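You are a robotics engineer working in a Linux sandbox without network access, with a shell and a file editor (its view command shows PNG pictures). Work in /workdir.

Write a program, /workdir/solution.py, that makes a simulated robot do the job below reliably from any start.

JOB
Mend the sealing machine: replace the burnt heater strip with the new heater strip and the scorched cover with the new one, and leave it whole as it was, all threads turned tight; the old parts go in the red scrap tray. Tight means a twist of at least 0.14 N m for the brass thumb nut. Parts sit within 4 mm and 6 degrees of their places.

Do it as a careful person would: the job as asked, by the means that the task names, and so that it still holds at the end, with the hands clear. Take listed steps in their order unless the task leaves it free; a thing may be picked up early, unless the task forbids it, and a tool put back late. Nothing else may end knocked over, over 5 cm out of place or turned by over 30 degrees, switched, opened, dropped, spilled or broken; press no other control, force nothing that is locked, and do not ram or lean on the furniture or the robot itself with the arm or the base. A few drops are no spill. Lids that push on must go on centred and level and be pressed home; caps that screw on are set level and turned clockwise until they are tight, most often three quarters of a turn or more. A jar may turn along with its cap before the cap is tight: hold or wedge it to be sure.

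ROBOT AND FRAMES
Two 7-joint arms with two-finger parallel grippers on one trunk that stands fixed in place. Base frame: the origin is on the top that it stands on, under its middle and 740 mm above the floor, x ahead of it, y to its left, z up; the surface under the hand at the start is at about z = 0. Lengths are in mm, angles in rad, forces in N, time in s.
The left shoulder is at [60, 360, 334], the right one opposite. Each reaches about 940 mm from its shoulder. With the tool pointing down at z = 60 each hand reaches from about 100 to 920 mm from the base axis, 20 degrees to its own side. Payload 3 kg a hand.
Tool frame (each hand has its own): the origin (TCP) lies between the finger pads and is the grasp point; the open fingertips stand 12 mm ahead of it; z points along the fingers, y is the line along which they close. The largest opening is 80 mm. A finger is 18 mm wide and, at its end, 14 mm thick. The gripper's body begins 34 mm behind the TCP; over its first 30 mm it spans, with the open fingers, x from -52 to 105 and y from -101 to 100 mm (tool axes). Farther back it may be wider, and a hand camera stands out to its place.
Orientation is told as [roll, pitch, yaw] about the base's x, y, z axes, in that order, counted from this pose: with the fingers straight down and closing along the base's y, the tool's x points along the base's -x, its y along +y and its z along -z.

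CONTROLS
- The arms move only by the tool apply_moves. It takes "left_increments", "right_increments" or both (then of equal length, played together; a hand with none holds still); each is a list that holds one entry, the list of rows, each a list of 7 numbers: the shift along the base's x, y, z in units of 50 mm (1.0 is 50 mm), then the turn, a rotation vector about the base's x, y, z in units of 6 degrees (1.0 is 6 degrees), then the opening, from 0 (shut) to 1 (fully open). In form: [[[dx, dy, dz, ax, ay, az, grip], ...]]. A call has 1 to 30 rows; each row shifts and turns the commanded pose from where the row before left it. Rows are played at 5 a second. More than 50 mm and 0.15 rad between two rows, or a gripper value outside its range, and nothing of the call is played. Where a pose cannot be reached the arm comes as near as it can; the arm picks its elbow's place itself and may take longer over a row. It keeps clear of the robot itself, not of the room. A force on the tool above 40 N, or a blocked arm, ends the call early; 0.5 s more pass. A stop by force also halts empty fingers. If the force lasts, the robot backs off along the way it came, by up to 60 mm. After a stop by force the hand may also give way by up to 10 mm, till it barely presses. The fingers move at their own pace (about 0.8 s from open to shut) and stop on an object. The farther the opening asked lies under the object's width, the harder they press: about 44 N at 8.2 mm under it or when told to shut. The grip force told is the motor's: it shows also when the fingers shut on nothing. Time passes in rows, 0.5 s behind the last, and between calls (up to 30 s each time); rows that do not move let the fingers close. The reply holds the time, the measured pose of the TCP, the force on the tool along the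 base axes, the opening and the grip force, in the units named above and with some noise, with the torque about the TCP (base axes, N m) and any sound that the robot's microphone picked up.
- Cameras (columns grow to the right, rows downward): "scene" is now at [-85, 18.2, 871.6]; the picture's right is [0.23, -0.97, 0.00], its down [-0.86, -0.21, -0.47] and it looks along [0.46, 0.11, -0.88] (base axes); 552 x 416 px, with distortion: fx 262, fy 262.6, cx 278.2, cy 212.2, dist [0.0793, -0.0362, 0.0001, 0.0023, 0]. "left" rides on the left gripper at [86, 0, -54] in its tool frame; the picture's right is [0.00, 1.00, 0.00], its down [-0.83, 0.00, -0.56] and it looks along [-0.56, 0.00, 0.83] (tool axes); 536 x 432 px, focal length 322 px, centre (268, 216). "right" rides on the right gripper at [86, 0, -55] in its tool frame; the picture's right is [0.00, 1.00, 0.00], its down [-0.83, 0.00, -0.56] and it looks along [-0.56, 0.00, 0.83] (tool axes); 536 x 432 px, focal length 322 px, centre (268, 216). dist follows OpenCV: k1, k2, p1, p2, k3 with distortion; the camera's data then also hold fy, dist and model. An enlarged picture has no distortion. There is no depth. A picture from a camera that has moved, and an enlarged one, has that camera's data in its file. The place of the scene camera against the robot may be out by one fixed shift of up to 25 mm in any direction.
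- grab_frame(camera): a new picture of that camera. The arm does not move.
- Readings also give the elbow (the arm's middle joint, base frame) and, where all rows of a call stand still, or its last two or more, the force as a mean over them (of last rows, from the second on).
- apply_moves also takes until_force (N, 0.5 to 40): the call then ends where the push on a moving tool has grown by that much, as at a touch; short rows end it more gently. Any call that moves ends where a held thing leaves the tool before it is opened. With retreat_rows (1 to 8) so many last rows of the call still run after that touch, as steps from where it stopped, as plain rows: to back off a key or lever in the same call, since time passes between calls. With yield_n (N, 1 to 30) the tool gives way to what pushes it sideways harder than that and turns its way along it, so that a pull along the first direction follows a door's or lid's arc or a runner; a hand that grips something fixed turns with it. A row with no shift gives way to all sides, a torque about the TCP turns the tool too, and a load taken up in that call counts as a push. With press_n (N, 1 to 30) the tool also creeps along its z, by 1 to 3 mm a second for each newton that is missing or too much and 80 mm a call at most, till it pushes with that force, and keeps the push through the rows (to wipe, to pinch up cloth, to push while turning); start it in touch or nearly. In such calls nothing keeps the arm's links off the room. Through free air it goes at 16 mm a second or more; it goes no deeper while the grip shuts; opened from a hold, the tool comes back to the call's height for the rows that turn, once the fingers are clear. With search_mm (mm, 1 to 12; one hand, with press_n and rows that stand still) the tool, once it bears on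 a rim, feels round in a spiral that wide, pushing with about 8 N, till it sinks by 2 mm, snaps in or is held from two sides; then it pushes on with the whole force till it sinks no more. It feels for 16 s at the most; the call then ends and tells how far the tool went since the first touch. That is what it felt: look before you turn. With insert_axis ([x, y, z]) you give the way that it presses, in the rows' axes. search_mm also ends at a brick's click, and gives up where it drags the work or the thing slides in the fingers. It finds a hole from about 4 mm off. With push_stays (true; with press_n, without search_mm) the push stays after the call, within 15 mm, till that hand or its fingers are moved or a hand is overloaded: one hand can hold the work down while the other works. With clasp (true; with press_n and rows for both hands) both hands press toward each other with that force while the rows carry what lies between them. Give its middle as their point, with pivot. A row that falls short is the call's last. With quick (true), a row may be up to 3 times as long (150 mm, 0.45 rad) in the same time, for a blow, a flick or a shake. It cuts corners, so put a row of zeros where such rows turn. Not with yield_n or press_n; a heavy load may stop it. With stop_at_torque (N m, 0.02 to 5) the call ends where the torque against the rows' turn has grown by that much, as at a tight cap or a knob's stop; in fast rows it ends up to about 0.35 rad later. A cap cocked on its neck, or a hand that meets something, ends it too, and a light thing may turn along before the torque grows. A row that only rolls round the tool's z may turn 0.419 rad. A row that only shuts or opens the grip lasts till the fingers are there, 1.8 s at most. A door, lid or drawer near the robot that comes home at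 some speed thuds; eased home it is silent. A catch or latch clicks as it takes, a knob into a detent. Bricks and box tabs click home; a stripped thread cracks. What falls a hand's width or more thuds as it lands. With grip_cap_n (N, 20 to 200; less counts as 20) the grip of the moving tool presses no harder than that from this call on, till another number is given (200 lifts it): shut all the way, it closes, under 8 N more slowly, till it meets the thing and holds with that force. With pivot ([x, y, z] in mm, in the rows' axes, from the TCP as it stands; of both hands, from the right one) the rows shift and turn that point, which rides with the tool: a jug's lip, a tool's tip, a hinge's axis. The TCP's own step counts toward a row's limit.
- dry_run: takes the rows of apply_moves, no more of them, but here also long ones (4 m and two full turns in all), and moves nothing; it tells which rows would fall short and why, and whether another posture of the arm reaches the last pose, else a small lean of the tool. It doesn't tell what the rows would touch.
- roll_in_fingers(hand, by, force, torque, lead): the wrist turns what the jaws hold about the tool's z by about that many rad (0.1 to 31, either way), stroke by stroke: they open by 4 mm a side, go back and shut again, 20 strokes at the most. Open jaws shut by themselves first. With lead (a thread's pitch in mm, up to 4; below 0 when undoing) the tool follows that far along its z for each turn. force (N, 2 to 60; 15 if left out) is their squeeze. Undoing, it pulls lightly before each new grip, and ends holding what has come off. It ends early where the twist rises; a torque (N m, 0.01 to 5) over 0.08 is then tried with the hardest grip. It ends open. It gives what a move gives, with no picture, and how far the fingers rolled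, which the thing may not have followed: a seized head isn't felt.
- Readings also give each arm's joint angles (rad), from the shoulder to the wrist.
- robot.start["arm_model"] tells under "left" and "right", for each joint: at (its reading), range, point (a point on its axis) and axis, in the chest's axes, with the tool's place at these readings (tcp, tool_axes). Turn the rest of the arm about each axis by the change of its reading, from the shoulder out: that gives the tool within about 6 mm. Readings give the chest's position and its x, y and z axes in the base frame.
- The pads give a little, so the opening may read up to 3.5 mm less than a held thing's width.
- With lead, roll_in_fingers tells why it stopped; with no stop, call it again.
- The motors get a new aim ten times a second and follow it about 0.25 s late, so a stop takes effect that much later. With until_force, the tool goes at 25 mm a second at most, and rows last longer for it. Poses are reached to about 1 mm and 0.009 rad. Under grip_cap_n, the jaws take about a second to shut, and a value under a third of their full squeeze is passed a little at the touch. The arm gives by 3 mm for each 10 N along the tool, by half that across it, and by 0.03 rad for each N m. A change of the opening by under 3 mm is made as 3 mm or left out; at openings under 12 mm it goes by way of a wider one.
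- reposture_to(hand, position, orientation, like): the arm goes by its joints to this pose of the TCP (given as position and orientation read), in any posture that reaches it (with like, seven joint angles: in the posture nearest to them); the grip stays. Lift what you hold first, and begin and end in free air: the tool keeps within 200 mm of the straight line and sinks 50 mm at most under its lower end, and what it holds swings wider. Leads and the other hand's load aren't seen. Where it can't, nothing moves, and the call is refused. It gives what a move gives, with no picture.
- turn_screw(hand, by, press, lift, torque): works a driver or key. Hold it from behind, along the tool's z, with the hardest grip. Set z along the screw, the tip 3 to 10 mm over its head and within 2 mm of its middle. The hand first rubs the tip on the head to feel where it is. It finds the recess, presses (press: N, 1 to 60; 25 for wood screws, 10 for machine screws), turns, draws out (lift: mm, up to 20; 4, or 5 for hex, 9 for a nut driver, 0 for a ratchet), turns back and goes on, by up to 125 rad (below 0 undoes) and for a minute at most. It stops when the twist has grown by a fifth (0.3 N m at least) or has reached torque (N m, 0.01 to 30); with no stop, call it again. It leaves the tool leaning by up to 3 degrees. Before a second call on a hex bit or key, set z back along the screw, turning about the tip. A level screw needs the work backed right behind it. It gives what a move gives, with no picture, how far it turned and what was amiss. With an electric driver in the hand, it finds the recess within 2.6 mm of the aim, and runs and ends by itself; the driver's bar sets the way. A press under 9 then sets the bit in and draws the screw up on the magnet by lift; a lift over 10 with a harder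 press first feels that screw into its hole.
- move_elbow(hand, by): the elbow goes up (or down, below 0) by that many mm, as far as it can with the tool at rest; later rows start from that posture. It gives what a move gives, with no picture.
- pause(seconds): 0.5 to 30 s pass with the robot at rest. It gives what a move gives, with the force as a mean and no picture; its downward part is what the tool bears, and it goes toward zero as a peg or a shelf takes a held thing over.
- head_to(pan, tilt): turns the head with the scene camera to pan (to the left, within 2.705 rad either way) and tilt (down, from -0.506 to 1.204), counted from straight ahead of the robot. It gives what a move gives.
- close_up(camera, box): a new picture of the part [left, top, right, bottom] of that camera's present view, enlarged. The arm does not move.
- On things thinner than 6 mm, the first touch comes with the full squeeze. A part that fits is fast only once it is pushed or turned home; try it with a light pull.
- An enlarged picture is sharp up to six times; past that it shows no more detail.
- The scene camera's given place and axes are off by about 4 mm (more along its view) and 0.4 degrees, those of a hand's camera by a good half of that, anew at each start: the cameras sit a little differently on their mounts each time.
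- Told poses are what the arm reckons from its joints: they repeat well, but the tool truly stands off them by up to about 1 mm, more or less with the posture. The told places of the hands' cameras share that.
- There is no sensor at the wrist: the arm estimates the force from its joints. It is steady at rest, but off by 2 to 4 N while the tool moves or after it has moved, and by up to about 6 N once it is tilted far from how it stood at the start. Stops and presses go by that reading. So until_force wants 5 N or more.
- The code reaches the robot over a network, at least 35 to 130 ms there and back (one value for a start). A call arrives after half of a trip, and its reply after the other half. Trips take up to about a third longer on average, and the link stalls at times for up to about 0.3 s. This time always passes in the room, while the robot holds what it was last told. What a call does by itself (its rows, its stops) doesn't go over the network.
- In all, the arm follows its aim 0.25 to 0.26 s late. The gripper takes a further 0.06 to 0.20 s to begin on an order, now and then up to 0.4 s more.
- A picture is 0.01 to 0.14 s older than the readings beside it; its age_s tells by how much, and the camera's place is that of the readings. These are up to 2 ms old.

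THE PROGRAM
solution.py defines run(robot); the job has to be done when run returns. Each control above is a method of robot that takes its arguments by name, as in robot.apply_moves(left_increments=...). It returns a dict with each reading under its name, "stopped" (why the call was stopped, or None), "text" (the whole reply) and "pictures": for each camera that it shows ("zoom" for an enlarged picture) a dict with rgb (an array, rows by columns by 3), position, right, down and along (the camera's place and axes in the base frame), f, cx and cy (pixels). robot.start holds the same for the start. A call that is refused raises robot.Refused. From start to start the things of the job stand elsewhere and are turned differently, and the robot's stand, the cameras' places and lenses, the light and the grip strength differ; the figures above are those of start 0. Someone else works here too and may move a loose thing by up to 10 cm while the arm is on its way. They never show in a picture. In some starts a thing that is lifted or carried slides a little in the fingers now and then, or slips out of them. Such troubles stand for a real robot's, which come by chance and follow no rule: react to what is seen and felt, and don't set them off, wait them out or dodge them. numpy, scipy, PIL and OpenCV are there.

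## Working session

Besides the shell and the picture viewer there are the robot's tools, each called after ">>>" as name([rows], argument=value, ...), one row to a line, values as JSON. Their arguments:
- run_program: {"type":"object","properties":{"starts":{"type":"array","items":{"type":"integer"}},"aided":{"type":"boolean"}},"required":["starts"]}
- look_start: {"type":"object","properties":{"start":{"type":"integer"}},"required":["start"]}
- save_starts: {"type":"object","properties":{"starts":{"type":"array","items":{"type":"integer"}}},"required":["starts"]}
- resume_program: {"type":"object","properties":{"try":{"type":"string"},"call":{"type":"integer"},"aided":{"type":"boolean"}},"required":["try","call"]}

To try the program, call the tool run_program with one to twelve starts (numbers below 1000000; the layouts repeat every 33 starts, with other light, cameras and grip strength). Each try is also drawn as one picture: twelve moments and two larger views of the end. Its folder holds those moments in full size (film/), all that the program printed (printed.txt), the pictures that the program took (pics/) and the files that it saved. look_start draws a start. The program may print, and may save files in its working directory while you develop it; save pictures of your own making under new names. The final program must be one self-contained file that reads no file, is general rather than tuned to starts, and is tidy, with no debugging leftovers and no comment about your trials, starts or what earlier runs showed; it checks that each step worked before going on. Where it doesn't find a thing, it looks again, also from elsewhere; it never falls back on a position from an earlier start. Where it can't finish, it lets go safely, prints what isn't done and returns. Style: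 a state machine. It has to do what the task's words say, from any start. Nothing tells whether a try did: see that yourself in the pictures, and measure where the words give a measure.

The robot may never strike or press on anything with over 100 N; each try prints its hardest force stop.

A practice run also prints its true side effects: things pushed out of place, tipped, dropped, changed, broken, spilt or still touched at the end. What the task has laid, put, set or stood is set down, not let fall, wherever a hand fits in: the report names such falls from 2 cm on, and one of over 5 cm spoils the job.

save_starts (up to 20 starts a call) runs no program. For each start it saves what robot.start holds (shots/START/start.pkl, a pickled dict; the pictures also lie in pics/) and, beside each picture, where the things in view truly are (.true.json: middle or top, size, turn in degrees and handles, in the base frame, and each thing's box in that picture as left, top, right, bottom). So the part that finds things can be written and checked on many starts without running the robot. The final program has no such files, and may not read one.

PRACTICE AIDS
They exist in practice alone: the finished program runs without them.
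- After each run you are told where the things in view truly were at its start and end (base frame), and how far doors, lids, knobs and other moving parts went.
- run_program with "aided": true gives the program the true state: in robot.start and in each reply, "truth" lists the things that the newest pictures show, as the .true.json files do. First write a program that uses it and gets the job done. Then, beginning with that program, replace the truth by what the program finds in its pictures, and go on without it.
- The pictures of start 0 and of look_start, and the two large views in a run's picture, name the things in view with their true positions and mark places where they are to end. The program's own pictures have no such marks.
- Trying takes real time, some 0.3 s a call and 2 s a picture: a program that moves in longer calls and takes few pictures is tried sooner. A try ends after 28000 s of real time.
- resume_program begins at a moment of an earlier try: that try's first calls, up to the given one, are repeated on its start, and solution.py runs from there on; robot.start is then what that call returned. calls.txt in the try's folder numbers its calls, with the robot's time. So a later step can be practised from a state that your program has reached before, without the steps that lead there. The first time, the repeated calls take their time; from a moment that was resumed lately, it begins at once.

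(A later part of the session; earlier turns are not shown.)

```bash
cd /workdir; cat src/a_geometry.py src/b_things.py
```

```text
"""Mend the bar sealer: exchange its heater strip and its cover, and put the old ones in the scrap tray.

Lengths are in mm. A pose is a 4 x 4 matrix. Every part has its origin in the middle of its underside and its x along
its length. The sealer's origin is on the table under the middle of the jaw, and its hinge lies toward its -y.
"""
import heapq
import itertools
import re
from collections import Counter, namedtuple

import cv2
import numpy as np
from scipy.fft import fft2, ifft2, next_fast_len
from scipy.ndimage import gaussian_filter1d, maximum_filter
from scipy.spatial import ConvexHull
from scipy.spatial.transform import Rotation

# ------------------------------------------------------------------------------------------------------------ poses

FINGERS_DOWN = np.diag([-1.0, 1.0, -1.0])
inv = np.linalg.inv


def rigid(turn=np.eye(3), place=(0, 0, 0)):
    pose = np.eye(4)
    pose[:3, :3], pose[:3, 3] = turn, place
    return pose


def flat(x=0.0, y=0.0, z=0.0, yaw=0.0):
    """A level pose, turned by yaw degrees."""
    return rigid(Rotation.from_euler("z", yaw, degrees=True).as_matrix(), (x, y, z))


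def nudge(step):
    """The pose for a shift (three lengths) and a turn (a rotation vector in degrees)."""
    return rigid(Rotation.from_rotvec(step[3:], degrees=True).as_matrix(), step[:3])


def tool_at(x=0.0, y=0.0, z=0.0, yaw=0.0, lean=0.0):
    """A tool pose with the fingers down; a lean tips them toward the camera's side, so it looks more steeply down."""
    return rigid(Rotation.from_euler("ZY", [yaw, lean], degrees=True).as_matrix() @ FINGERS_DOWN, (x, y, z))


def moved(pose, points):
    return np.asarray(points, float) @ pose[:3, :3].T + pose[:3, 3]


def raised(pose, by):
    return flat(z=by) @ pose


def heading(pose):
    return np.degrees(np.arctan2(pose[1, 0], pose[0, 0]))


def wrap(angle, period=360):
    return (angle + period / 2) % period - period / 2


def turn_between(start, end):
    return Rotation.from_matrix(end[:3, :3] @ start[:3, :3].T).as_rotvec()


def distance(one, other):
    """How far apart two poses are, seen from above."""
    return np.linalg.norm(one[:2, 3] - other[:2, 3])


def unit(vectors):
    return vectors / np.maximum(np.linalg.norm(vectors, axis=-1, keepdims=True), 1e-9)


# ----------------------------------------------------------------------------------------------------------- shapes

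Edge = namedtuple("Edge", "start end face other_face radius")


class Solid:
    """A convex piece of a thing. It hides what lies behind it, and its edges are looked for in the pictures."""

    def __init__(self, corners, edges=(), opaque=True):
        self.corners, self.edges = np.array(corners, float), list(edges)
        self.planes = np.unique(ConvexHull(self.corners).equations.round(6), axis=0) if opaque else None

    def shifted(self, by):
        edges = [edge._replace(start=edge.start + by, end=edge.end + by) for edge in self.edges]
        return Solid(self.corners + by, edges, self.planes is not None)


def prism(outline, low, high, radius=0.0, edges="all"):
    """An upright prism on an anticlockwise outline. With no height it is a mark on a surface."""
    outline, up = np.array(outline, float), np.array([0.0, 0.0, 1.0])
    foot, top = (np.c_[outline, np.full(len(outline), z)] for z in (low, high))
    sides = unit(np.cross(np.roll(top, -1, 0) - top, up))
    found = []
    for i in range(len(outline) if edges else 0):
        j = (i + 1) % len(outline)
        found.append(Edge(top[i], top[j], up, sides[i], radius))
        if edges == "all" and high > low:
            found += [Edge(foot[i], foot[j], -up, sides[i], radius), Edge(foot[j], top[j], sides[i], sides[j], radius)]
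    return Solid(np.r_[foot, top], found, high > low)


def box(x, y, z, **style):
    (x0, x1), (y0, y1) = sorted(x), sorted(y)
    return prism([(x0, y0), (x1, y0), (x1, y1), (x0, y1)], *z, **style)


def drum(x, y, across, z, **style):
    angles = np.linspace(0, 2 * np.pi, 16, endpoint=False)
    return prism(np.c_[np.cos(angles), np.sin(angles)] * across / 1.987 + (x, y), *z, **style)


def block(x, y, z):
    return Solid(list(itertools.product(x, y, z)))


def both(half):
    return -half, half
# ----------------------------------------------------------------------------------------------------------- things

SIDES = (-1, 1)
STUD_AT, STUD_TOP, DECK, TRAY_FLOOR, RESTS = 128.0, 81.5, 52.0, 6.0, 18.0
THREAD_PITCH, THREAD_LENGTH = 0.8, 5.0

# Where the fingers take a part: along it toward the camera, above its underside, the tool's lean, the opening
# before, and the opening that is read once they hold it.
Hold = namedtuple("Hold", "along height lean opening width")
# solids give the edges; face is the half length, half width and height of a patch with the thing's own colour, and
# tint is that colour against the table's, as log(red / green) and log(blue / green).
Shape = namedtuple("Shape", "solids face tint grain hold")


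class Part:
    def __init__(self, name, shape, seat=None):
        self.name, self.seat = name, seat
        self.solids, self.face, self.tint, self.grain, self.hold = shape
        corners = np.concatenate([solid.corners for solid in self.solids])
        self.bulk = block(*zip(corners.min(0), corners.max(0)))
        self.length = np.ptp(corners[:, 0])


def rounded_outline(half_length, half_width, corner):
    return [(sx * (half_length - corner) + corner * np.cos(a), sy * (half_width - corner) + corner * np.sin(a))
            for k, (sx, sy) in enumerate([(1, 1), (-1, 1), (-1, -1), (1, -1)])
            for a in np.linspace(k, k + 1, 4) * np.pi / 2]


def strip_shape(lean):
    solids = [box(both(136), both(7), (0, 5)), box(both(123), both(2.5), (5, 5))]
    solids += [drum(s * STUD_AT, 0, 6.6, (5, 5)) for s in SIDES]
    return Shape(solids, (120, 7, 5), None, 1.4, Hold(lean + 5, 7.5, lean, 28, 13.0))


def cover_shape(tint, lean):
    solids = [box(both(86), both(10.5), (2, 18)), box(both(86), both(21), (0, 2))]
    return Shape(solids, (86, 10.5, 18), tint, 1.8, Hold(12, 18.5, lean, 38, 20.3))


def frame_shape():
    solids = [box(both(102), (s * 12.4, s * 23), (0, 8), radius=0.6) for s in SIDES]
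    solids += [box((s * 90, s * 102), both(23), (18, 24), radius=0.6, edges="top") for s in SIDES]
    solids += [box((s * 90, s * 102), (t * 12.4, t * 23), (8, 18), edges=None) for s in SIDES for t in SIDES]
    return Shape(solids, None, None, 1.5, Hold(15, 13.5, 0, 64, 45.4))


def nut_shape():
    return Shape([drum(0, 0, 21.7, (0, 14)), drum(0, 0, 5.2, (14, 14))], (8, 8, 14), (0.25, -0.84), 1.2,
                 Hold(0, 14, 0, 31, 20.2))


def sealer_shape(parts=()):
    solids = [box(both(150), (-85, 35), (1.8, DECK), radius=4.1), box(both(88), both(6.1), (DECK, 62))]
    for s in SIDES:
        solids += [box((s * 88, s * 141), both(10.5), (DECK, 62), radius=1), drum(s * STUD_AT, 0, 5, (62, 80)),
                   box((s * 56.3, s * 64), (-63.4, -82.5), (DECK, 88), radius=2)]
        solids += [box((s * 103.5, s * 108), (t * 13.6, t * 23), (DECK, 62), radius=1.3) for t in SIDES]
    solids += [solid.shifted(part.seat[:3, 3]) for part in parts for solid in part.solids]
    return Shape(solids, None, (-0.22, 0.25), 2.6, None)


SEALER = Part("sealer", sealer_shape())
TRAY = Part("scrap tray", Shape([prism(rounded_outline(154.5, 74.5, 16), 0, 22, edges="top")], (150, 70, 22),
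                                (0.94, -0.12), 2.6, None))
FRAME = Part("clip frame", frame_shape(), flat(z=54))
OLD_COVER = Part("scorched cover", cover_shape((0.24, -0.19), 22), flat(z=DECK))
NEW_COVER = Part("new cover", cover_shape((0.24, -0.37), 30), flat(z=DECK))
OLD_STRIP = Part("burnt strip", strip_shape(22), flat(z=62))
NEW_STRIP = Part("new strip", strip_shape(30), flat(z=62))
RIGHT_NUT = Part("right nut", nut_shape(), flat(-STUD_AT, 0, 67))
LEFT_NUT = Part("left nut", nut_shape(), flat(STUD_AT, 0, 67))
NUTS, STRIPS = (RIGHT_NUT, LEFT_NUT), (OLD_STRIP, NEW_STRIP)
AS_FOUND = (FRAME, OLD_COVER, OLD_STRIP, *NUTS)
WHOLE_SEALER = Part("whole sealer", sealer_shape(AS_FOUND))
NUT_RESTS = {RIGHT_NUT: flat(-130, -56, DECK, -90), LEFT_NUT: flat(-84, -40, DECK, -90)}
STUD = [drum(0, 0, 5, (0, 13))]
TRAY_WALLS = [block(both(154.5), (s * 70, s * 74.5), (0, 22)) for s in SIDES]
TRAY_WALLS += [block((s * 150, s * 154.5), both(74.5), (0, 22)) for s in SIDES]

# The sealer's raised arm, and the room that the leaflet on its stand may take up behind it.
SEALER_ARM = [Solid([(s * x, -73 - run + side, 82 + run + side) for x in (43.5, 55) for run in (0, 62)
                     for side in both(5.5)]) for s in SIDES]
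SEALER_ARM += [block(both(56), (-77, -69), (78, 86)), block(both(82), (-152, -111), (124, 162))]
LEAFLET_ROOM = Solid([(x, y, z) for x in (-255, 285) for y, z in ((-150, 0), (-235, 280), (-450, 280), (-450, 0))])
# The walls behind and beside the table, the head's pole and the arms' feet, in the base frame.
FIXTURES = [block((640, 900), both(900), (0, 1200)), block(both(900), (690, 900), (0, 1200))]
FIXTURES += [drum(0, 0, 100, (0, 900), edges=None), *(drum(60, s * 360, 170, (0, 440), edges=None) for s in SIDES)]

# How far the table reaches to the right of the robot and of the sealer; the height of what lies on it, and that of
# all that may stand on it.
TABLE_RIGHT = (420.0, 530.0)
LOW_THINGS, ALL_THINGS = (block(both(1500), both(1500), (-100, top)) for top in (24, 280))

# The hand, in the tool's frame.
PAD_LINES = [((8.69, 9.48, 9.48), (9.09, 9.40, -4.93)), ((7.98, 8.06, -6.09), (-5.95, 8.05, -6.07)),
             ((-7.43, 0.99, -6.27), (-7.36, 7.28, -6.47)), ((8.00, 2.48, 9.98), (8.25, 12.92, 10.15)),
             ((9.02, 14.26, 8.38), (9.00, 14.33, -4.57)), ((9.39, 1.00, -6.00), (9.72, 7.99, -6.24))]
HAND_BODY = [block(both(21), both(101), (-100, -36)), block((-52, -21), both(18), (-84, -47)),
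             block((21, 111), both(20), (-90, -52)), drum(0, 0, 120, (-270, -100), edges=None)]


def pad_lines(opening):
    """The lines on the finger pads by which a hand's camera finds its own place."""
    ends = [(np.array(line) + (0, opening / 2, 0)) * (1, s, 1) for line in PAD_LINES for s in SIDES]
    return [Solid([], [Edge(a, b, np.array([1.0, 0, 0]), np.zeros(3), 0.0) for a, b in ends], opaque=False)]


def fingers(opening):
    half = opening / 2
    tips = [block(both(9), (s * half, s * (half + 14.3)), (-6.3, 12)) for s in SIDES]
    links = [Solid([(x, s * (half + y), z) for x in both(9.5)
                    for y, z in ((8, -6), (16, -5), (32, -22), (32, -36), (14, -36))]) for s in SIDES]
    return tips + links
```

```bash
cd /workdir; cat src/c_vision.py
```

```text
# ----------------------------------------------------------------------------------------------------------- vision

Fit = namedtuple("Fit", "pose support seen spread")
Marks = namedtuple("Marks", "points tangents")
LYING = (2.0, 2.0, 0, 0, 0, 1.5)


class View:
    """A picture with the pose of its camera, the solids that stand in its way, and the table's colour in it."""

    def __init__(self, picture, camera, screens=(), white=None):
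        self.rgb = np.asarray(picture["rgb"], np.float32)
        self.f, self.middle = float(picture["f"]), np.array([picture["cx"], picture["cy"]], float) - 0.5
        self.camera, self.screens = camera, list(screens)
        self.size = np.array(self.rgb.shape[1::-1])
        self.tone = cv2.GaussianBlur(np.sqrt(self.rgb / np.percentile(self.rgb, 90) + 0.02), (0, 0), 0.6)
        logs = np.log(cv2.GaussianBlur(self.rgb, (0, 0), 1.0) + 4)
        hues = logs[..., ::2] - logs[..., 1:2]
        self.white = np.median(hues[:300], axis=(0, 1)) if white is None else white
        self.hues = (hues - self.white).astype(np.float32)

    def likeness(self, tint):
        """From 0 to 1, how near each pixel's colour is to the tint."""
        return np.exp(-((self.hues - tint) ** 2).sum(2) / (2 * (0.05 + 0.15 * np.linalg.norm(tint)) ** 2), dtype="f")

    def pixels(self, points):
        local = moved(inv(self.camera), points)
        return self.middle + self.f * local[..., :2] / np.maximum(local[..., 2:], 1e-3)

    def inside(self, pixels, margin):
        return ((pixels > margin) & (pixels < self.size - 1 - margin)).all(-1)

    def open_to(self, points, things, margin):
        """Which points are hidden by none of the things, each a pair of solids and a pose, grown by the margin."""
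        free = np.ones(len(points), bool)
        for solids, pose in things:
            eye, local = moved(inv(pose), self.camera[:3, 3]), moved(inv(pose), points)
            for planes in (solid.planes for solid in solids if solid.planes is not None):
                gap = planes[:, :3] @ eye + planes[:, 3] - margin
                rate = (eye - local) @ planes[:, :3].T
                reach = gap / np.where(np.abs(rate) < 1e-9, 1e-9, rate)
                enter, leave = np.where(rate > 0, reach, 0).max(1), np.where(rate > 0, 1, np.minimum(reach, 1)).min(1)
                free &= enter >= leave
        return free


def sample(image, pixels):
    pixels = np.asarray(pixels, np.float32)
    return cv2.remap(image, pixels[..., 0], pixels[..., 1], cv2.INTER_LINEAR, borderMode=cv2.BORDER_REPLICATE)


def visible_marks(view, solids, pose, others=(), spacing=7.0):
    """Points on the edges that the view should show, in the thing's own frame; spacing is in pixels."""
    eye = moved(inv(pose), view.camera[:3, 3])
    rows = [np.zeros((0, 9))]
    for start, end, face, other_face, radius in (edge for solid in solids for edge in solid.edges):
        facing = int(face @ (eye - start) > 0) + int(other_face @ (eye - start) > 0)
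        if facing == 0 or (facing == 2 and (radius > 0.9 or face @ other_face > 0.7)):
            continue
        middle, length, tangent = (start + end) / 2, np.linalg.norm(end - start), unit(end - start)
        extent = length * view.f / np.linalg.norm(eye - middle)
        count = int(np.clip(round(extent / spacing), extent > 1.2, 80))
        sharp = middle + np.outer((np.arange(count) + 0.5) / max(count, 1) - 0.5, tangent) * max(length - 2 * radius, 0)
        outward = face + other_face
        grazing = unit(np.cross(middle - eye, tangent) if facing == 1 else outward)
        rounded = sharp + radius * (grazing * np.sign(grazing @ outward) - outward)
        rows.append(np.c_[sharp, rounded, np.tile(tangent, (count, 1))])
    sharp, points, tangents = np.split(np.concatenate(rows), 3, 1)
    world = moved(pose, sharp + 0.8 * unit(eye - sharp))
    keep = view.inside(view.pixels(world), 3) & (np.abs((unit(points - eye) * tangents).sum(1)) < 0.95)
    keep &= view.open_to(world, [(solids, pose), *others], -0.15) & view.open_to(world, view.screens, 1.2)
    return Marks(points[keep], tangents[keep])


def edge_profiles(view, pose, marks, reach):
    """For each mark: the edge strength across it, pixel by pixel, and how far each of six motions shifts it."""
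    here = view.pixels(moved(pose, marks.points))
    along = unit(view.pixels(moved(pose, marks.points + 0.1 * marks.tangents)) - here)
    across = along[:, ::-1] * (1, -1)
    shifts = np.stack([((view.pixels(moved(pose @ nudge(0.01 * step), marks.points)) - here) * across).sum(1) / 0.01
                       for step in np.eye(6)], 1)
    line = here[:, None] + np.arange(-reach - 1, reach + 2)[:, None] * across[:, None]
    tone = sum(sample(view.tone, line + side * along[:, None]) for side in (-2, -1, 0, 1, 2)) / 5
    return np.linalg.norm(tone[:, 2:] - tone[:, :-2], axis=2), shifts


def nearest_edges(strength, reach):
    """The offset and the strength of the best edge near the middle of each profile."""
    before, at, after = strength[:, :-2], strength[:, 1:-1], strength[:, 2:]
    offsets = np.arange(1 - reach, reach) + 0.5 * (after - before) / np.maximum(2 * at - before - after, 1e-6)
    peak = np.where((at >= before) & (at > after), at, 0)
    best = np.argmax(np.sqrt(peak) * np.exp(-0.5 * (np.clip(offsets, -9, 9) / 1.6) ** 2), 1)[:, None]
    return np.take_along_axis(offsets, best, 1)[:, 0], np.take_along_axis(peak, best, 1)[:, 0]


def sweep(views, marks, pose, spans):
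    """The motion, within the spans, that lays the marks on the most edge."""
    reach = 45
    strength, shifts = map(np.concatenate, zip(*(edge_profiles(v, pose, m, reach) for v, m in zip(views, marks))))
    steps = np.ceil(spans * np.percentile(np.abs(shifts), 90, axis=0) / 1.5)
    while np.prod(2 * steps + 1) * len(shifts) > 6e6:
        steps[np.argmax(steps)] -= 1
    grid = np.array(list(itertools.product(*(np.linspace(-s, s, 2 * int(n) + 1) * (n > 0)
                                             for s, n in zip(spans, steps)))))
    blur = np.median(np.linalg.norm(shifts * spans / np.maximum(steps, 1), axis=1)) / 3
    edge = strength / (strength + 0.06)
    edge = gaussian_filter1d(edge - gaussian_filter1d(edge, 4, axis=1), max(blur, 0.3), axis=1)
    columns = np.clip(np.rint(grid @ shifts.T).astype(int) + reach, 0, 2 * reach)
    weight = 1 / np.sqrt(((np.abs(unit(shifts[:, :3]) @ unit(shifts[:, :3]).T)) > 0.9).sum(1).clip(8))
    score = edge[np.arange(len(shifts)), columns] @ weight / weight.sum()
    return grid[np.argmax(score - 0.002 * ((grid / np.maximum(spans, 1e-9)) ** 2).sum(1))]


def fit(views, solids, pose, spans=LYING, others=(), loose=None):
    """Lay a thing's edges on those in the views.

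    spans tells how far it may be off in each of the six motions of its own frame; loose may free further motions for
    the last, fine steps. The result holds the share of the marks that found an edge, their number, and how well each
    motion is known.
    """
    spans = np.array(spans, float)
    doubt = np.maximum(spans, 1e-4) if loose is None else np.maximum(spans, loose).clip(1e-4)
    total, first = np.zeros(6), pose
    for round_ in range(5):
        if round_ < 2:
            marks = [visible_marks(view, solids, pose, others) for view in views]
            views, marks = [v for v, m in zip(views, marks) if len(m.points)], [m for m in marks if len(m.points)]
            if sum(len(m.points) for m in marks) < 6:
                return Fit(first, 0.0, 0, np.full(6, np.inf))
        if round_ == 0:
            step = sweep(views, marks, pose, spans)
        else:
            strength, shifts = map(np.concatenate, zip(*(edge_profiles(v, pose, m, 4) for v, m in zip(views, marks))))
            offset, peak = nearest_edges(strength, 4)
            step, leeway = np.zeros(6), np.maximum(1.2, 0.35 * np.linalg.norm(shifts[:, :3], axis=1))
            for scale in np.outer((1.0, 0.7, 0.5), leeway):
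                weight = peak ** 2 / (peak ** 2 + 0.04 ** 2) / (1 + ((offset - shifts @ step) / scale) ** 2) ** 2
                normal = shifts.T @ (shifts * weight[:, None]) + np.diag(1 / doubt ** 2)
                step = np.linalg.solve(normal, shifts.T @ (weight * offset) - total / doubt ** 2)
        pose, total = pose @ nudge(step), total + step
    found = (np.abs(offset - shifts @ step) < np.maximum(leeway, np.minimum(2.2 * leeway - 1.2, 3))) & (peak > 0.02)
    crosswise = np.abs(np.concatenate([m.tangents for m in marks])[:, 1]) > 0.7
    support = sum(share * (found[group].sum() + 1.2) / (group.sum() + 2)
                  for share, group in ((0.3, crosswise), (0.7, ~crosswise)))
    return Fit(pose, support, len(found), np.sqrt(np.diag(inv(normal))))


def face_of(part):
    """Corners of the patch that has the part's colour."""
    if part.face is None:
        return part.solids[0].corners[4:]
    x, y, z = part.face
    return np.array([(-x, -y, z), (x, -y, z), (x, y, z), (-x, y, z)], float)


def colour_share(view, part, pose, others=()):
    """The share of the part's visible face that has its colour."""
    if part.tint is None:
        return 1.0
    a, b, _, d = face_of(part)
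    steps = np.linspace(0.1, 0.9, 9)
    points = moved(pose, [a + i * (b - a) + j * (d - a) + (0, 0, 0.5) for i in steps for j in steps])
    pixels = view.pixels(points)
    pixels = pixels[view.inside(pixels, 1) & view.open_to(points, [*view.screens, *others, (part.solids, pose)], 0)]
    return (sample(view.likeness(part.tint), pixels[None]) > 0.2).mean() if len(pixels) > 3 else 1.0


def stencil(count, grain, outlines):
    """Lines (pairs of ends) and filled polygons drawn on a square that wraps round its corner."""
    canvas = np.zeros((count, count), np.uint8)
    for outline in outlines:
        points = np.rint((outline / grain + count // 2) * 16).astype(np.int32)
        if len(points) == 2:
            cv2.line(canvas, *map(tuple, points.tolist()), 255, 1, cv2.LINE_AA, 4)
        else:
            cv2.fillConvexPoly(canvas, points, 255, cv2.LINE_AA, 4)
    return np.fft.ifftshift(canvas).astype(np.float32) / 255


def candidates(view, part, guess, reach, swing, most=6):
    """The likeliest level poses of a part within reach (mm) and swing (degrees) of the guess, and at its height."""
    grain = part.grain
    count = next_fast_len(int((2 * reach + 1.15 * part.length + 30) / grain))
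    axis = (np.arange(count) - count // 2) * grain
    plan = np.stack(np.meshgrid(axis, axis), -1)
    blur = max(0.4 * grain * view.f / np.linalg.norm(view.camera[:3, 3] - guess[:3, 3]), 0.3)

    def from_above(image, height):
        points = np.dstack([plan + guess[:2, 3], np.full((count, count), guess[2, 3] + height)])
        pixels = view.pixels(points)
        free = view.open_to(points[::4, ::4].reshape(-1, 3), view.screens, 2).reshape(points[::4, ::4].shape[:2])
        shown = view.inside(pixels, 2) & free.repeat(4, 0).repeat(4, 1)[:count, :count]
        return sample(cv2.GaussianBlur(image, (0, 0), blur), pixels), shown

    layers = {}
    for edge in (edge for solid in part.solids for edge in solid.edges if edge.face[2] > 0.9):
        if part.length < 30 or np.linalg.norm(edge.end - edge.start) > 15:
            direction = np.angle(complex(*(edge.end - edge.start)[:2])) % np.pi
            layers.setdefault(edge.start[2], {}).setdefault(round(direction, 2), []).append([edge.start, edge.end])
    fields = {}
    for height in layers:
        tone, shown = from_above(view.tone, height)
        slope = cv2.Sobel(tone, -1, 1, 0) / 8 + 1j * cv2.Sobel(tone, -1, 0, 1) / 8
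        fields[height] = fft2(-(slope ** 2).sum(2) / ((np.abs(slope) ** 2).sum(2) + 0.025 ** 2) * shown)
    if part.tint is not None:
        like, shown = from_above(view.likeness(part.tint), face_of(part)[0, 2])
        colour = fft2(np.where(shown, like, 0.2))

    turns = 1 if swing == 0 else int(swing * np.radians(part.length) / grain / 1.5) | 1
    yaws = heading(guess) + np.linspace(-swing, swing, turns)
    scores = []
    for yaw in yaws:
        def drawn(outlines):
            return stencil(count, grain, [moved(flat(yaw=yaw), outline)[:, :2] for outline in outlines])
        patterns = {height: sum(drawn(lines) * np.exp(2j * (direction + np.radians(yaw)), dtype=np.complex64)
                                for direction, lines in groups.items()) for height, groups in layers.items()}
        spectrum = sum(fields[height] * fft2(pattern).conj() for height, pattern in patterns.items())
        spectrum /= sum(np.abs(pattern).sum() for pattern in patterns.values())
        if part.tint is not None:
            face = face_of(part)
            inner = drawn([face])
            ring = drawn([face + 26 * np.sign(face)]) - drawn([face + 14 * np.sign(face)])
            spectrum += colour * fft2(inner / inner.sum() - 0.6 * ring / ring.sum()).conj()
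        scores.append(ifft2(spectrum).real)
    best, yaw_index = np.max(scores, 0), np.argmax(scores, 0)
    peaks = np.argwhere((best == maximum_filter(best, 5)) & (np.linalg.norm(plan, axis=2) < reach))
    peaks = sorted(map(tuple, peaks), key=lambda peak: -best[peak])[:most]
    return [flat(*(plan[peak] + guess[:2, 3]), guess[2, 3], yaws[yaw_index[peak]]) for peak in peaks]
```

```bash
cd /workdir; cat src/d_hand.py src/e_room.py
```

```text
# ------------------------------------------------------------------------------------------------------------ a hand

FULL_OPENING = 80.0
ROWS_A_CALL = 30


class Setback(Exception):
    """Something went otherwise than planned; the step may be tried again."""


class Dropped(Setback):
    """The fingers have lost what they held."""


class Hand:
    """An arm with its gripper and its camera.

    aim and opening are what it was last told. load is the part that it holds, and held is that part's pose in the
    tool's frame.
    """

    def __init__(self, robot, side, readings):
        self.robot, self.side, self.readings = robot, side, readings
        self.sign = 1 if side == "left" else -1
        self.shoulder = np.array([60.0, 360.0 * self.sign, 334.0])
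        self.aim, self.opening = self.pose, min(self.read("width"), FULL_OPENING)
        self.mount = self.white = self.load = self.held = None
        self.heard = ""

    def read(self, name):
        return self.readings[f"{self.side}_{name}"]

    @property
    def pose(self):
        turn = Rotation.from_euler("xyz", self.read("orientation")).as_matrix()
        return rigid(turn @ FINGERS_DOWN, self.read("position"))

    def call(self, control, **arguments):
        reply = getattr(self.robot, control)(**arguments)
        self.readings.update(reply)
        self.heard += str(reply.get("heard", ""))
        return reply

    def bearing(self, pose):
        """The direction from the shoulder to a pose, in degrees."""
        return np.degrees(np.arctan2(*(pose[:3, 3] - self.shoulder)[1::-1]))

    def wrist_yaw(self, pose):
        """The tool's yaw, counted the way round that the wrist can turn."""
        middle = self.bearing(pose) - 45 * self.sign
        return middle + wrap(np.degrees(np.arctan2(-pose[0, 1], pose[1, 1])) - middle)

    def between(self, start, end, shares):
        """Poses at these shares of the straight way from start to end."""
        yaw, turn = self.wrist_yaw(start), self.wrist_yaw(end) - self.wrist_yaw(start)
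        first, last = flat(yaw=-yaw) @ rigid(start[:3, :3]), flat(yaw=-yaw - turn) @ rigid(end[:3, :3])
        tilt, shift = np.degrees(turn_between(first, last)), end[:3, 3] - start[:3, 3]
        return [flat(*(start[:3, 3] + s * shift), yaw + s * turn) @ nudge([0, 0, 0, *(s * tilt)]) @ first
                for s in shares]

    def swing(self, start, end):
        """The degrees that the tool turns from start to end."""
        return max(abs(self.wrist_yaw(end) - self.wrist_yaw(start)),
                   np.degrees(np.linalg.norm(turn_between(start, end))))

    def trace(self, corners, pace, turn=7.0):
        """Poses along a way through the corners, at most pace (mm) and turn (degrees) apart."""
        poses = []
        for start, end in zip(corners, corners[1:]):
            count = int(max(np.linalg.norm((end - start)[:3, 3]) / pace, self.swing(start, end) / turn) - 1e-6) + 1
            poses += self.between(start, end, np.arange(1, count + 1) / count)
        return poses

    def increments(self, steps):
        before = [self.aim] + [pose for pose, _ in steps]
        rows = [[*(pose - last)[:3, 3] / 50, *np.degrees(turn_between(last, pose)) / 6, opening / FULL_OPENING]
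                for last, (pose, opening) in zip(before, steps)]
        return {f"{self.side}_increments": [np.array(rows).tolist()]}

    def reaches(self, poses):
        """How many of the poses the arm would reach, one after the other."""
        report = self.robot.dry_run(**self.increments([(pose, self.opening) for pose in poses]))["text"]
        short = re.search(r"row (\d+)", report)
        return int(short.group(1)) - 1 if short else len(poses)

    def play(self, steps, **options):
        """Go through the steps, each a pose and an opening. Tells whether it was stopped on the way."""
        for first in range(0, len(steps), ROWS_A_CALL):
            batch = steps[first:first + ROWS_A_CALL]
            reply = self.call("apply_moves", **self.increments(batch), **options)
            halted = bool(reply["stopped"]) or any("out of reach" in key for key in reply)
            self.aim, self.opening = batch[-1]
            if halted or np.linalg.norm((self.pose - self.aim)[:3, 3]) > 5:
                self.aim = self.pose
            if self.load and self.read("width") < self.load.hold.width - 3:
                raise Dropped(f"the {self.load.name} has left the fingers")
            if halted:
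                return True
        return False

    def move(self, *corners, pace=40.0, opening=None, **options):
        """Go straight from corner to corner, and wait a row at each so that it is not cut."""
        poses = []
        for start, end in zip([self.aim, *corners], corners):
            if not np.allclose(start, end, atol=1e-6) or not poses:
                poses += self.trace([start, end], pace) + [end]
        return self.play([(pose, self.opening if opening is None else opening) for pose in poses], **options)

    def feel(self, rise, pace=0.7, force=6.0):
        """Go slowly up or down. Tells whether that much force came up before the end."""
        return self.move(raised(self.aim, rise), pace=pace, until_force=force)

    def grip(self, opening):
        self.play([(self.aim, opening)] * 2)

    def grip_nothing(self, opening):
        self.load = None
        self.grip(opening)

    def rolled(self, degrees, opening):
        """Steps that roll the tool about its own axis, clockwise as seen from behind it."""
        count = int(abs(degrees) / 23) + 1
        return [(self.aim @ flat(yaw=degrees * (i + 1) / count), opening) for i in range(count)]

    def twist(self):
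        """The torque about the upright, as the mean of a few readings."""
        return np.mean([self.call("pause", seconds=0.5)[f"{self.side}_torque"][2] for _ in range(3)])

    def settle(self, goal, points, tolerance=0.35, tries=6):
        """Come down onto the goal, aiming off against the joints' play till the points (tool frame) are there."""
        aim = goal
        for _ in range(tries):
            if self.move(raised(aim, 3), aim):
                raise Setback(f"the {self.side} hand was stopped on its way")
            if np.linalg.norm((moved(goal, points) - moved(self.pose, points))[:, :2], axis=1).max() < tolerance:
                return
            turn = Rotation.from_rotvec(0.75 * turn_between(self.pose, goal)).as_matrix()
            aim = rigid(turn @ aim[:3, :3], aim[:3, 3] + 0.75 * (goal - self.pose)[:3, 3])

    def take_posture(self, joints):
        """Keep the tool where it is, and bring the arm near these joint angles."""
        orientation = Rotation.from_matrix(self.aim[:3, :3] @ FINGERS_DOWN).as_euler("xyz")
        self.call("reposture_to", hand=self.side, position=self.aim[:3, 3].tolist(),
                  orientation=orientation.tolist(), like=list(joints))
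        self.aim = self.pose

    def raise_elbow(self):
        """The elbow sinks sideways with every sweep of the arm, which costs the wrist some of its range."""
        if abs(self.read("joint angles")[2]) > 0.6:
            self.call("move_elbow", hand=self.side, by=120)
            self.aim = self.pose

    def calibrate(self):
        """Find the camera's true place on the gripper from where it sees the open fingers."""
        picture = self.call("grab_frame", camera=self.side)["pictures"][self.side]
        axes = Rotation.from_matrix(np.array([picture["right"], picture["down"], picture["along"]]).T).as_matrix()
        view = View(picture, inv(self.pose) @ rigid(axes, picture["position"]))
        pads = fit([view], pad_lines(FULL_OPENING), np.eye(4), (8, 8, 8, 0, 0, 0), loose=(0, 0, 0, 0.3, 0.05, 0.3))
        if pads.support < 0.75:
            raise Setback(f"the {self.side} camera does not make out the fingers")
        self.mount, self.white = inv(pads.pose) @ view.camera, view.white

    def view(self, box=None):
        """What the hand's camera sees, or the box of it enlarged."""
        if box is None:
            picture = self.call("grab_frame", camera=self.side)["pictures"][self.side]
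        else:
            picture = self.call("close_up", camera=self.side, box=box)["pictures"]["zoom"]
        return View(picture, self.pose @ self.mount, [(fingers(self.read("width")), self.pose)], self.white)
# -------------------------------------------------------------------------------------------- the room and its ways

def skin(solids, spacing=9.0):
    """Points spread over the edges and faces of the solids."""
    lines = [np.linspace(a, b, int(np.linalg.norm(b - a) / spacing) + 2)
             for solid in solids for face in ConvexHull(solid.corners).simplices
             for a, b in itertools.combinations(solid.corners[face], 2)]
    points = np.concatenate([solid.corners for solid in solids] + lines)
    return points[np.unique(np.rint(points / spacing), axis=0, return_index=True)[1]]


def gaps(points, poses, things):
    """For each pose of the points, how far they keep from the things."""
    cloud = (np.array(poses) @ np.c_[points, np.ones(len(points))].T).astype(np.float32)
    least = np.full(len(poses), np.inf)
    for solids, pose in things:
        for planes in (solid.planes for solid in solids if solid.planes is not None):
            least = np.minimum(least, ((planes @ inv(pose)).astype(np.float32) @ cloud).max(1).min(1))
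    return least


def elbow_slack(hand, pose):
    """How much nearer to the shoulder the wrist could come before the elbow is fully bent."""
    axis = pose[:3, 2]
    inward = hand.shoulder - (pose[:3, 3] - 207 * axis)
    return np.linalg.norm(inward - 88 * unit(inward - axis * (inward @ axis))) - 212


class Room:
    """Where each thing was last seen or left, and how a hand gets past them."""

    def __init__(self):
        self.at = {}
        self.body = skin(HAND_BODY)

    def on_sealer(self, pose):
        x, y, z = (inv(self.at[SEALER]) @ pose)[:3, 3]
        return abs(x) < 150 and -85 < y < 35 and DECK - 5 < z < 90

    def note(self, part, pose):
        """Keep a thing's new pose; what lies on the sealer goes along with it."""
        if part is SEALER and SEALER in self.at:
            for rider in [other for other, place in self.at.items() if self.on_sealer(place)]:
                self.at[rider] = pose @ inv(self.at[SEALER]) @ self.at[rider]
        self.at[part] = pose

    def seat(self, part):
        return self.at[SEALER] @ part.seat

    def things(self, *without):
        """The solids of what may hide a thing or stand in the way, each with its pose."""
        known = [(TRAY_WALLS if part is TRAY else part.solids, pose)
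                 for part, pose in self.at.items() if part not in without]
        return known + ([(SEALER_ARM, self.at[SEALER])] if SEALER in self.at else [])

    def obstacles(self, *without):
        leaflet = ([LEAFLET_ROOM], self.at[SEALER]) if SEALER in self.at else ([ALL_THINGS], np.eye(4))
        return [(FIXTURES, np.eye(4)), leaflet, *self.things(*without)]

    def admits(self, hand, pose, part=None):
        """Whether the hand's body is clear of everything at this pose, and not too near its own shoulder."""
        return elbow_slack(hand, pose) > -12 and gaps(self.body, [pose], self.obstacles(part))[0] > 2

    def ways(self, hand, goal):
        """Ways to the goal as lists of corners, from the best on: short, and well clear of everything."""
        load = [] if hand.load is None else [moved(hand.held, skin([hand.load.bulk]))]
        points = np.concatenate([self.body, skin(fingers(hand.read("width"))), *load])
        things = [([LOW_THINGS], np.eye(4)), *self.obstacles(hand.load)]
        start, queue = hand.aim, []
        least_gap = min(3, *gaps(points, [start, goal], things)) - 1
        sideways = unit(np.cross((0, 0, 1), (goal - start)[:3, 3]))
        for height in np.arange(min(start[2, 3], goal[2, 3]), 400, 20):
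            up, over = (raised(pose, max(height - pose[2, 3], 0)) for pose in (start, goal))
            for aside, turned in itertools.product((0, -60, 60, -130, 130, -200, 200), (0.5, 0, 1)):
                via = rigid(hand.between(up, over, [turned])[0][:3, :3], (up + over)[:3, 3] / 2 + aside * sideways)
                corners = [start, up, via, over, goal]
                length = sum(np.linalg.norm((b - a)[:3, 3]) for a, b in zip(corners, corners[1:]))
                fall = 3 * via[2, 3] if hand.load else 0
                heapq.heappush(queue, (length + fall + 10 * abs(turned - 0.5), len(queue), False, corners))
        while queue:
            cost, number, judged, corners = heapq.heappop(queue)
            if judged:
                yield corners
                continue
            poses = hand.trace(corners, 15)
            gap, slack = gaps(points, poses, things), np.array([elbow_slack(hand, pose) for pose in poses])
            if gap.min() > least_gap:
                cramped = (np.maximum(18 - gap, 0) ** 2).sum() + (np.maximum(10 - slack, 0) ** 2).sum() / 4
                heapq.heappush(queue, (cost + cramped, number, True, corners))

    def route(self, hand, goal, then=()):
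        """A way to the goal that the arm can follow, and go on from to the poses in then; or None."""
        for corners in itertools.islice(self.ways(hand, goal), 5):
            poses = hand.trace([*corners, *then], 120, 30)
            if hand.reaches(poses) == len(poses):
                return corners
        return None

    def travel(self, hand, goal, then=(), opening=None):
        """Take the hand to the goal if there is a way, and tell whether there was."""
        corners = self.route(hand, goal, then)
        if corners and hand.move(*corners[1:], opening=opening):
            raise Setback(f"the {hand.side} hand was stopped on its way")
        return corners is not None
```

```bash
cd /workdir; cat src/f_skills.py
```

```text
# ------------------------------------------------------------------------------------------- finding, taking, putting

HIGH_HOVER, LOW_HOVER = 85.0, 32.0


def backed(pose, by):
    """A tool pose drawn back along its own axis."""
    return pose @ flat(z=-by)


def level(pose, height):
    return flat(*pose[:2, 3], height, heading(pose))


def lookouts(hand, place, away):
    """Tool poses from which the camera looks at a place from that far away, the steepest views first."""
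    for lean, yaw in itertools.product((30, 10, -10), (0, hand.bearing(place))):
        tool = tool_at(yaw=yaw, lean=lean)
        yield flat(*place[:3, 3] - moved(tool @ hand.mount, (0, 0, away))) @ tool


class Worker:
    """What both hands can do with any part."""

    def __init__(self, robot):
        readings = dict(robot.start)
        self.left, self.right = Hand(robot, "left", readings), Hand(robot, "right", readings)
        self.room = Room()
        self.at = self.room.at

    def go(self, hand, goal, **options):
        if not self.room.travel(hand, goal, **options):
            raise Setback(f"the {hand.side} hand finds no way")

    def look(self, hand, box=None):
        """A view from the hand; a whole one also tells anew how its load lies in the fingers."""
        view = hand.view(box)
        if hand.load and box is None:
            self.check_hold(hand, view)
        if hand.load:
            view.screens.append(([hand.load.bulk], hand.pose @ hand.held))
        return view

    def check_hold(self, hand, view):
        """Find how the load lies in the fingers. It may have slid down, and tipped about the line between them."""
        part = hand.load
        spans = (0, 0, 2, 0, 0, 0) if part in NUTS else (3, 0, 1.5, 0, 2, 0)
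        loose = (0, 0.2, 0, 0, 0, 0) if part in NUTS else (0, 0.3, 0, 0, 0, 0.5)

        def slid(sink, tip):
            guess = raised(hand.pose @ nudge([0, 0, 0, 0, tip, 0]) @ hand.held, -sink)
            seen = fit([view], part.solids, guess, spans, loose=loose)
            return seen._replace(support=seen.support - 0.003 * (abs(sink) + abs(tip)))

        best = slid(0, 0)
        if best.support < 0.85:
            tips = (0,) if part in NUTS else range(-12, 13, 4)
            best = max((slid(sink, tip) for sink in (-2, 0, 3, 6, 9) for tip in tips), key=lambda seen: seen.support)
        if best.support > 0.5:
            hand.held = inv(hand.pose) @ best.pose

    def match(self, views, part, pose, span=4.0, held=None):
        """Fit a part that lies level near a pose. Its support is nil where the colour is wrong."""
        others = self.room.things(part, held)
        spans = (span, span, 0, 0, 0, 0 if part in NUTS else 2)
        seen = fit(views, part.solids, pose, spans, others, loose=(0, 0, 0.7, 0, 0, 0))
        coloured = colour_share(views[0], part, seen.pose, others) > 0.4
        return seen._replace(pose=level(seen.pose, pose[2, 3]), support=seen.support * coloured)

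    def spot(self, hand, part, reach=130.0, swing=20.0):
        """Look for a part where it was left, and else around there. Tells how far it was off, or None."""
        view, known = self.look(hand), self.at[part]
        best = self.match([view], part, known, held=hand.load)
        if best.support < 0.8 or reach > 130:
            rivals = [self.match([view], part, guess, held=hand.load)
                      for guess in candidates(view, part, known, reach, 0 if part in NUTS else swing)]
            rivals = [seen for seen in rivals if seen.spread[:2].max() < 1.5 and not self.taken(part, seen.pose)]
            best = max([best, *rivals], key=lambda seen: seen.support + 0.08 * (seen is best and reach <= 130))
        if best.support < (0.5 if part.tint else 0.65):
            return None
        self.room.note(part, best.pose)
        return distance(best.pose, known) + abs(np.radians(heading(inv(known) @ best.pose))) * part.length / 2

    def taken(self, part, pose):
        """Whether another part of the same kind is known to lie there."""
        return any(other is not part and other.length == part.length and distance(place, pose) < 12
                   for other, place in self.at.items())

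    def look_at(self, hand, place, away):
        """Turn the hand's camera on a place. Tells whether the hand got there."""
        return any(self.room.admits(hand, pose) and self.room.travel(hand, pose) for pose in lookouts(hand, place, away))

    def seek(self, hand, part, reach=160.0, swing=35.0):
        """Look down on a part's surroundings from one place after the other till it is found."""
        for away, shift in itertools.product((320, 440), ((0, 0), (0, -130), (0, 130), (130, 0), (-100, 0))):
            if self.look_at(hand, flat(*shift) @ self.at[part], away):
                if self.spot(hand, part, reach, swing) is not None:
                    return
        raise Setback(f"the {part.name} is nowhere to be seen")

    def turns(self, hand, part, pose):
        """The poses that are the same to the part, the handiest first: with the camera toward the hand's own arm."""
        if part in NUTS:
            return [pose @ flat(yaw=yaw) for yaw in (0, 30, -30, 60, -60, 90)]
        return sorted((pose, pose @ flat(yaw=180)), key=lambda way: abs(wrap(heading(way) - hand.bearing(way))))

    def hover(self, hand, part):
        """Bring the hand over a part. Returns the grasp in the part's frame."""
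        along, height, lean, opening, _ = part.hold
        grasp = tool_at(-along, 0, height, 0, lean)
        for pose in self.turns(hand, part, self.at[part]):
            goal = pose @ grasp
            if self.room.admits(hand, goal, part) and self.room.travel(hand, backed(goal, HIGH_HOVER), [goal], opening):
                self.at[part] = pose
                return grasp
        raise Setback(f"the {hand.side} hand cannot get at the {part.name}")

    def close_in(self, hand, part, grasp):
        """From the hover, bring the open fingers round the part, watching that it stays. Tells whether they are."""
        on_studs = part in STRIPS and distance(self.at[part], self.room.seat(part)) < 2
        watched = SEALER if on_studs else part
        for back in (LOW_HOVER, 0):
            off = self.spot(hand, watched)
            if off is None:
                hand.move(backed(hand.aim, HIGH_HOVER - LOW_HOVER))
                self.seek(hand, watched)
            if off is None or off > 8:
                return False
            goal = self.at[part] @ grasp
            if back:
                hand.move(backed(goal, back))
            else:
                hand.settle(backed(goal, LOW_HOVER), [(0, 0, 0), (0, 40, 0)], 0.6, 3)
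        start = hand.aim
        if not hand.move(backed(start, -LOW_HOVER), pace=2.5, until_force=8):
            off = self.spot(hand, watched)
            if off is not None and off < 3:
                return True
        hand.move(backed(start, 20))
        return False

    def close_on(self, hand, part):
        """Shut the fingers on a part, and tell whether they have it."""
        hand.grip(0)
        if abs(hand.read("width") - part.hold.width) > 2.2:
            hand.grip(part.hold.opening)
            return False
        lying = self.at.pop(part)
        lying = flat(*lying[:3, 3], heading(lying) + wrap(hand.wrist_yaw(hand.pose) - heading(lying)))
        hand.load, hand.held = part, inv(hand.pose) @ lying
        hand.held[1, 3] = 0
        return True

    def take(self, hand, part, pull=12.0):
        """Pick a part up, with no more than that pull."""
        for _ in range(6):
            grasp = self.hover(hand, part)
            hand.raise_elbow()
            if self.close_in(hand, part, grasp):
                if self.close_on(hand, part):
                    break
                hand.move(backed(hand.aim, HIGH_HOVER))
        else:
            raise Setback(f"the fingers do not get hold of the {part.name}")
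        if hand.feel(24, 1.5, pull):
            self.let_go(hand)
            raise Setback(f"the {part.name} does not come free")
        hand.move(raised(hand.aim, 10))

    def let_go(self, hand):
        """Open the fingers and draw back."""
        part = hand.load
        self.at[part], hand.load = hand.pose @ hand.held, None
        hand.grip(part.hold.opening)
        hand.move(backed(hand.aim, 20), pace=10)
        hand.move(backed(hand.aim, HIGH_HOVER - 20))

    def lower_onto(self, hand, place, above, tolerance=0.35):
        """Lower the load from that far above a place till it touches. Returns how far it then is above the place."""
        goal, half = place @ inv(hand.held), hand.load.length / 2
        hand.settle(raised(goal, above), moved(hand.held, [(-half, 0, 0), (half, 0, 0)]), tolerance)
        hand.feel(goal[2, 3] - hand.pose[2, 3] - 3)
        if hand.pose[2, 3] - goal[2, 3] > 1.5:
            self.look(hand)
        return (hand.pose @ hand.held - place)[2, 3]

    def put(self, hand, places):
        """Set the load down on the first of the places, as a function lists them, that the hand can get to."""
        part = hand.load
        for _ in range(3):
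            for place in places():
                goal = place @ inv(hand.held)
                if self.room.admits(hand, goal, part) and self.room.travel(hand, raised(goal, 40), [goal]):
                    break
            else:
                raise Setback(f"there is no room for the {part.name}")
            self.look(hand)
            tips = moved(inv(hand.held), fingers(0)[0].corners)[:, 2].min()
            if self.lower_onto(hand, raised(place, max(-tips, 0)), 8, 1.5) < 3.5:
                self.let_go(hand)
                self.at[part] = place
                return
            hand.move(raised(goal, 40))
        raise Setback(f"the {part.name} does not come to lie")
```

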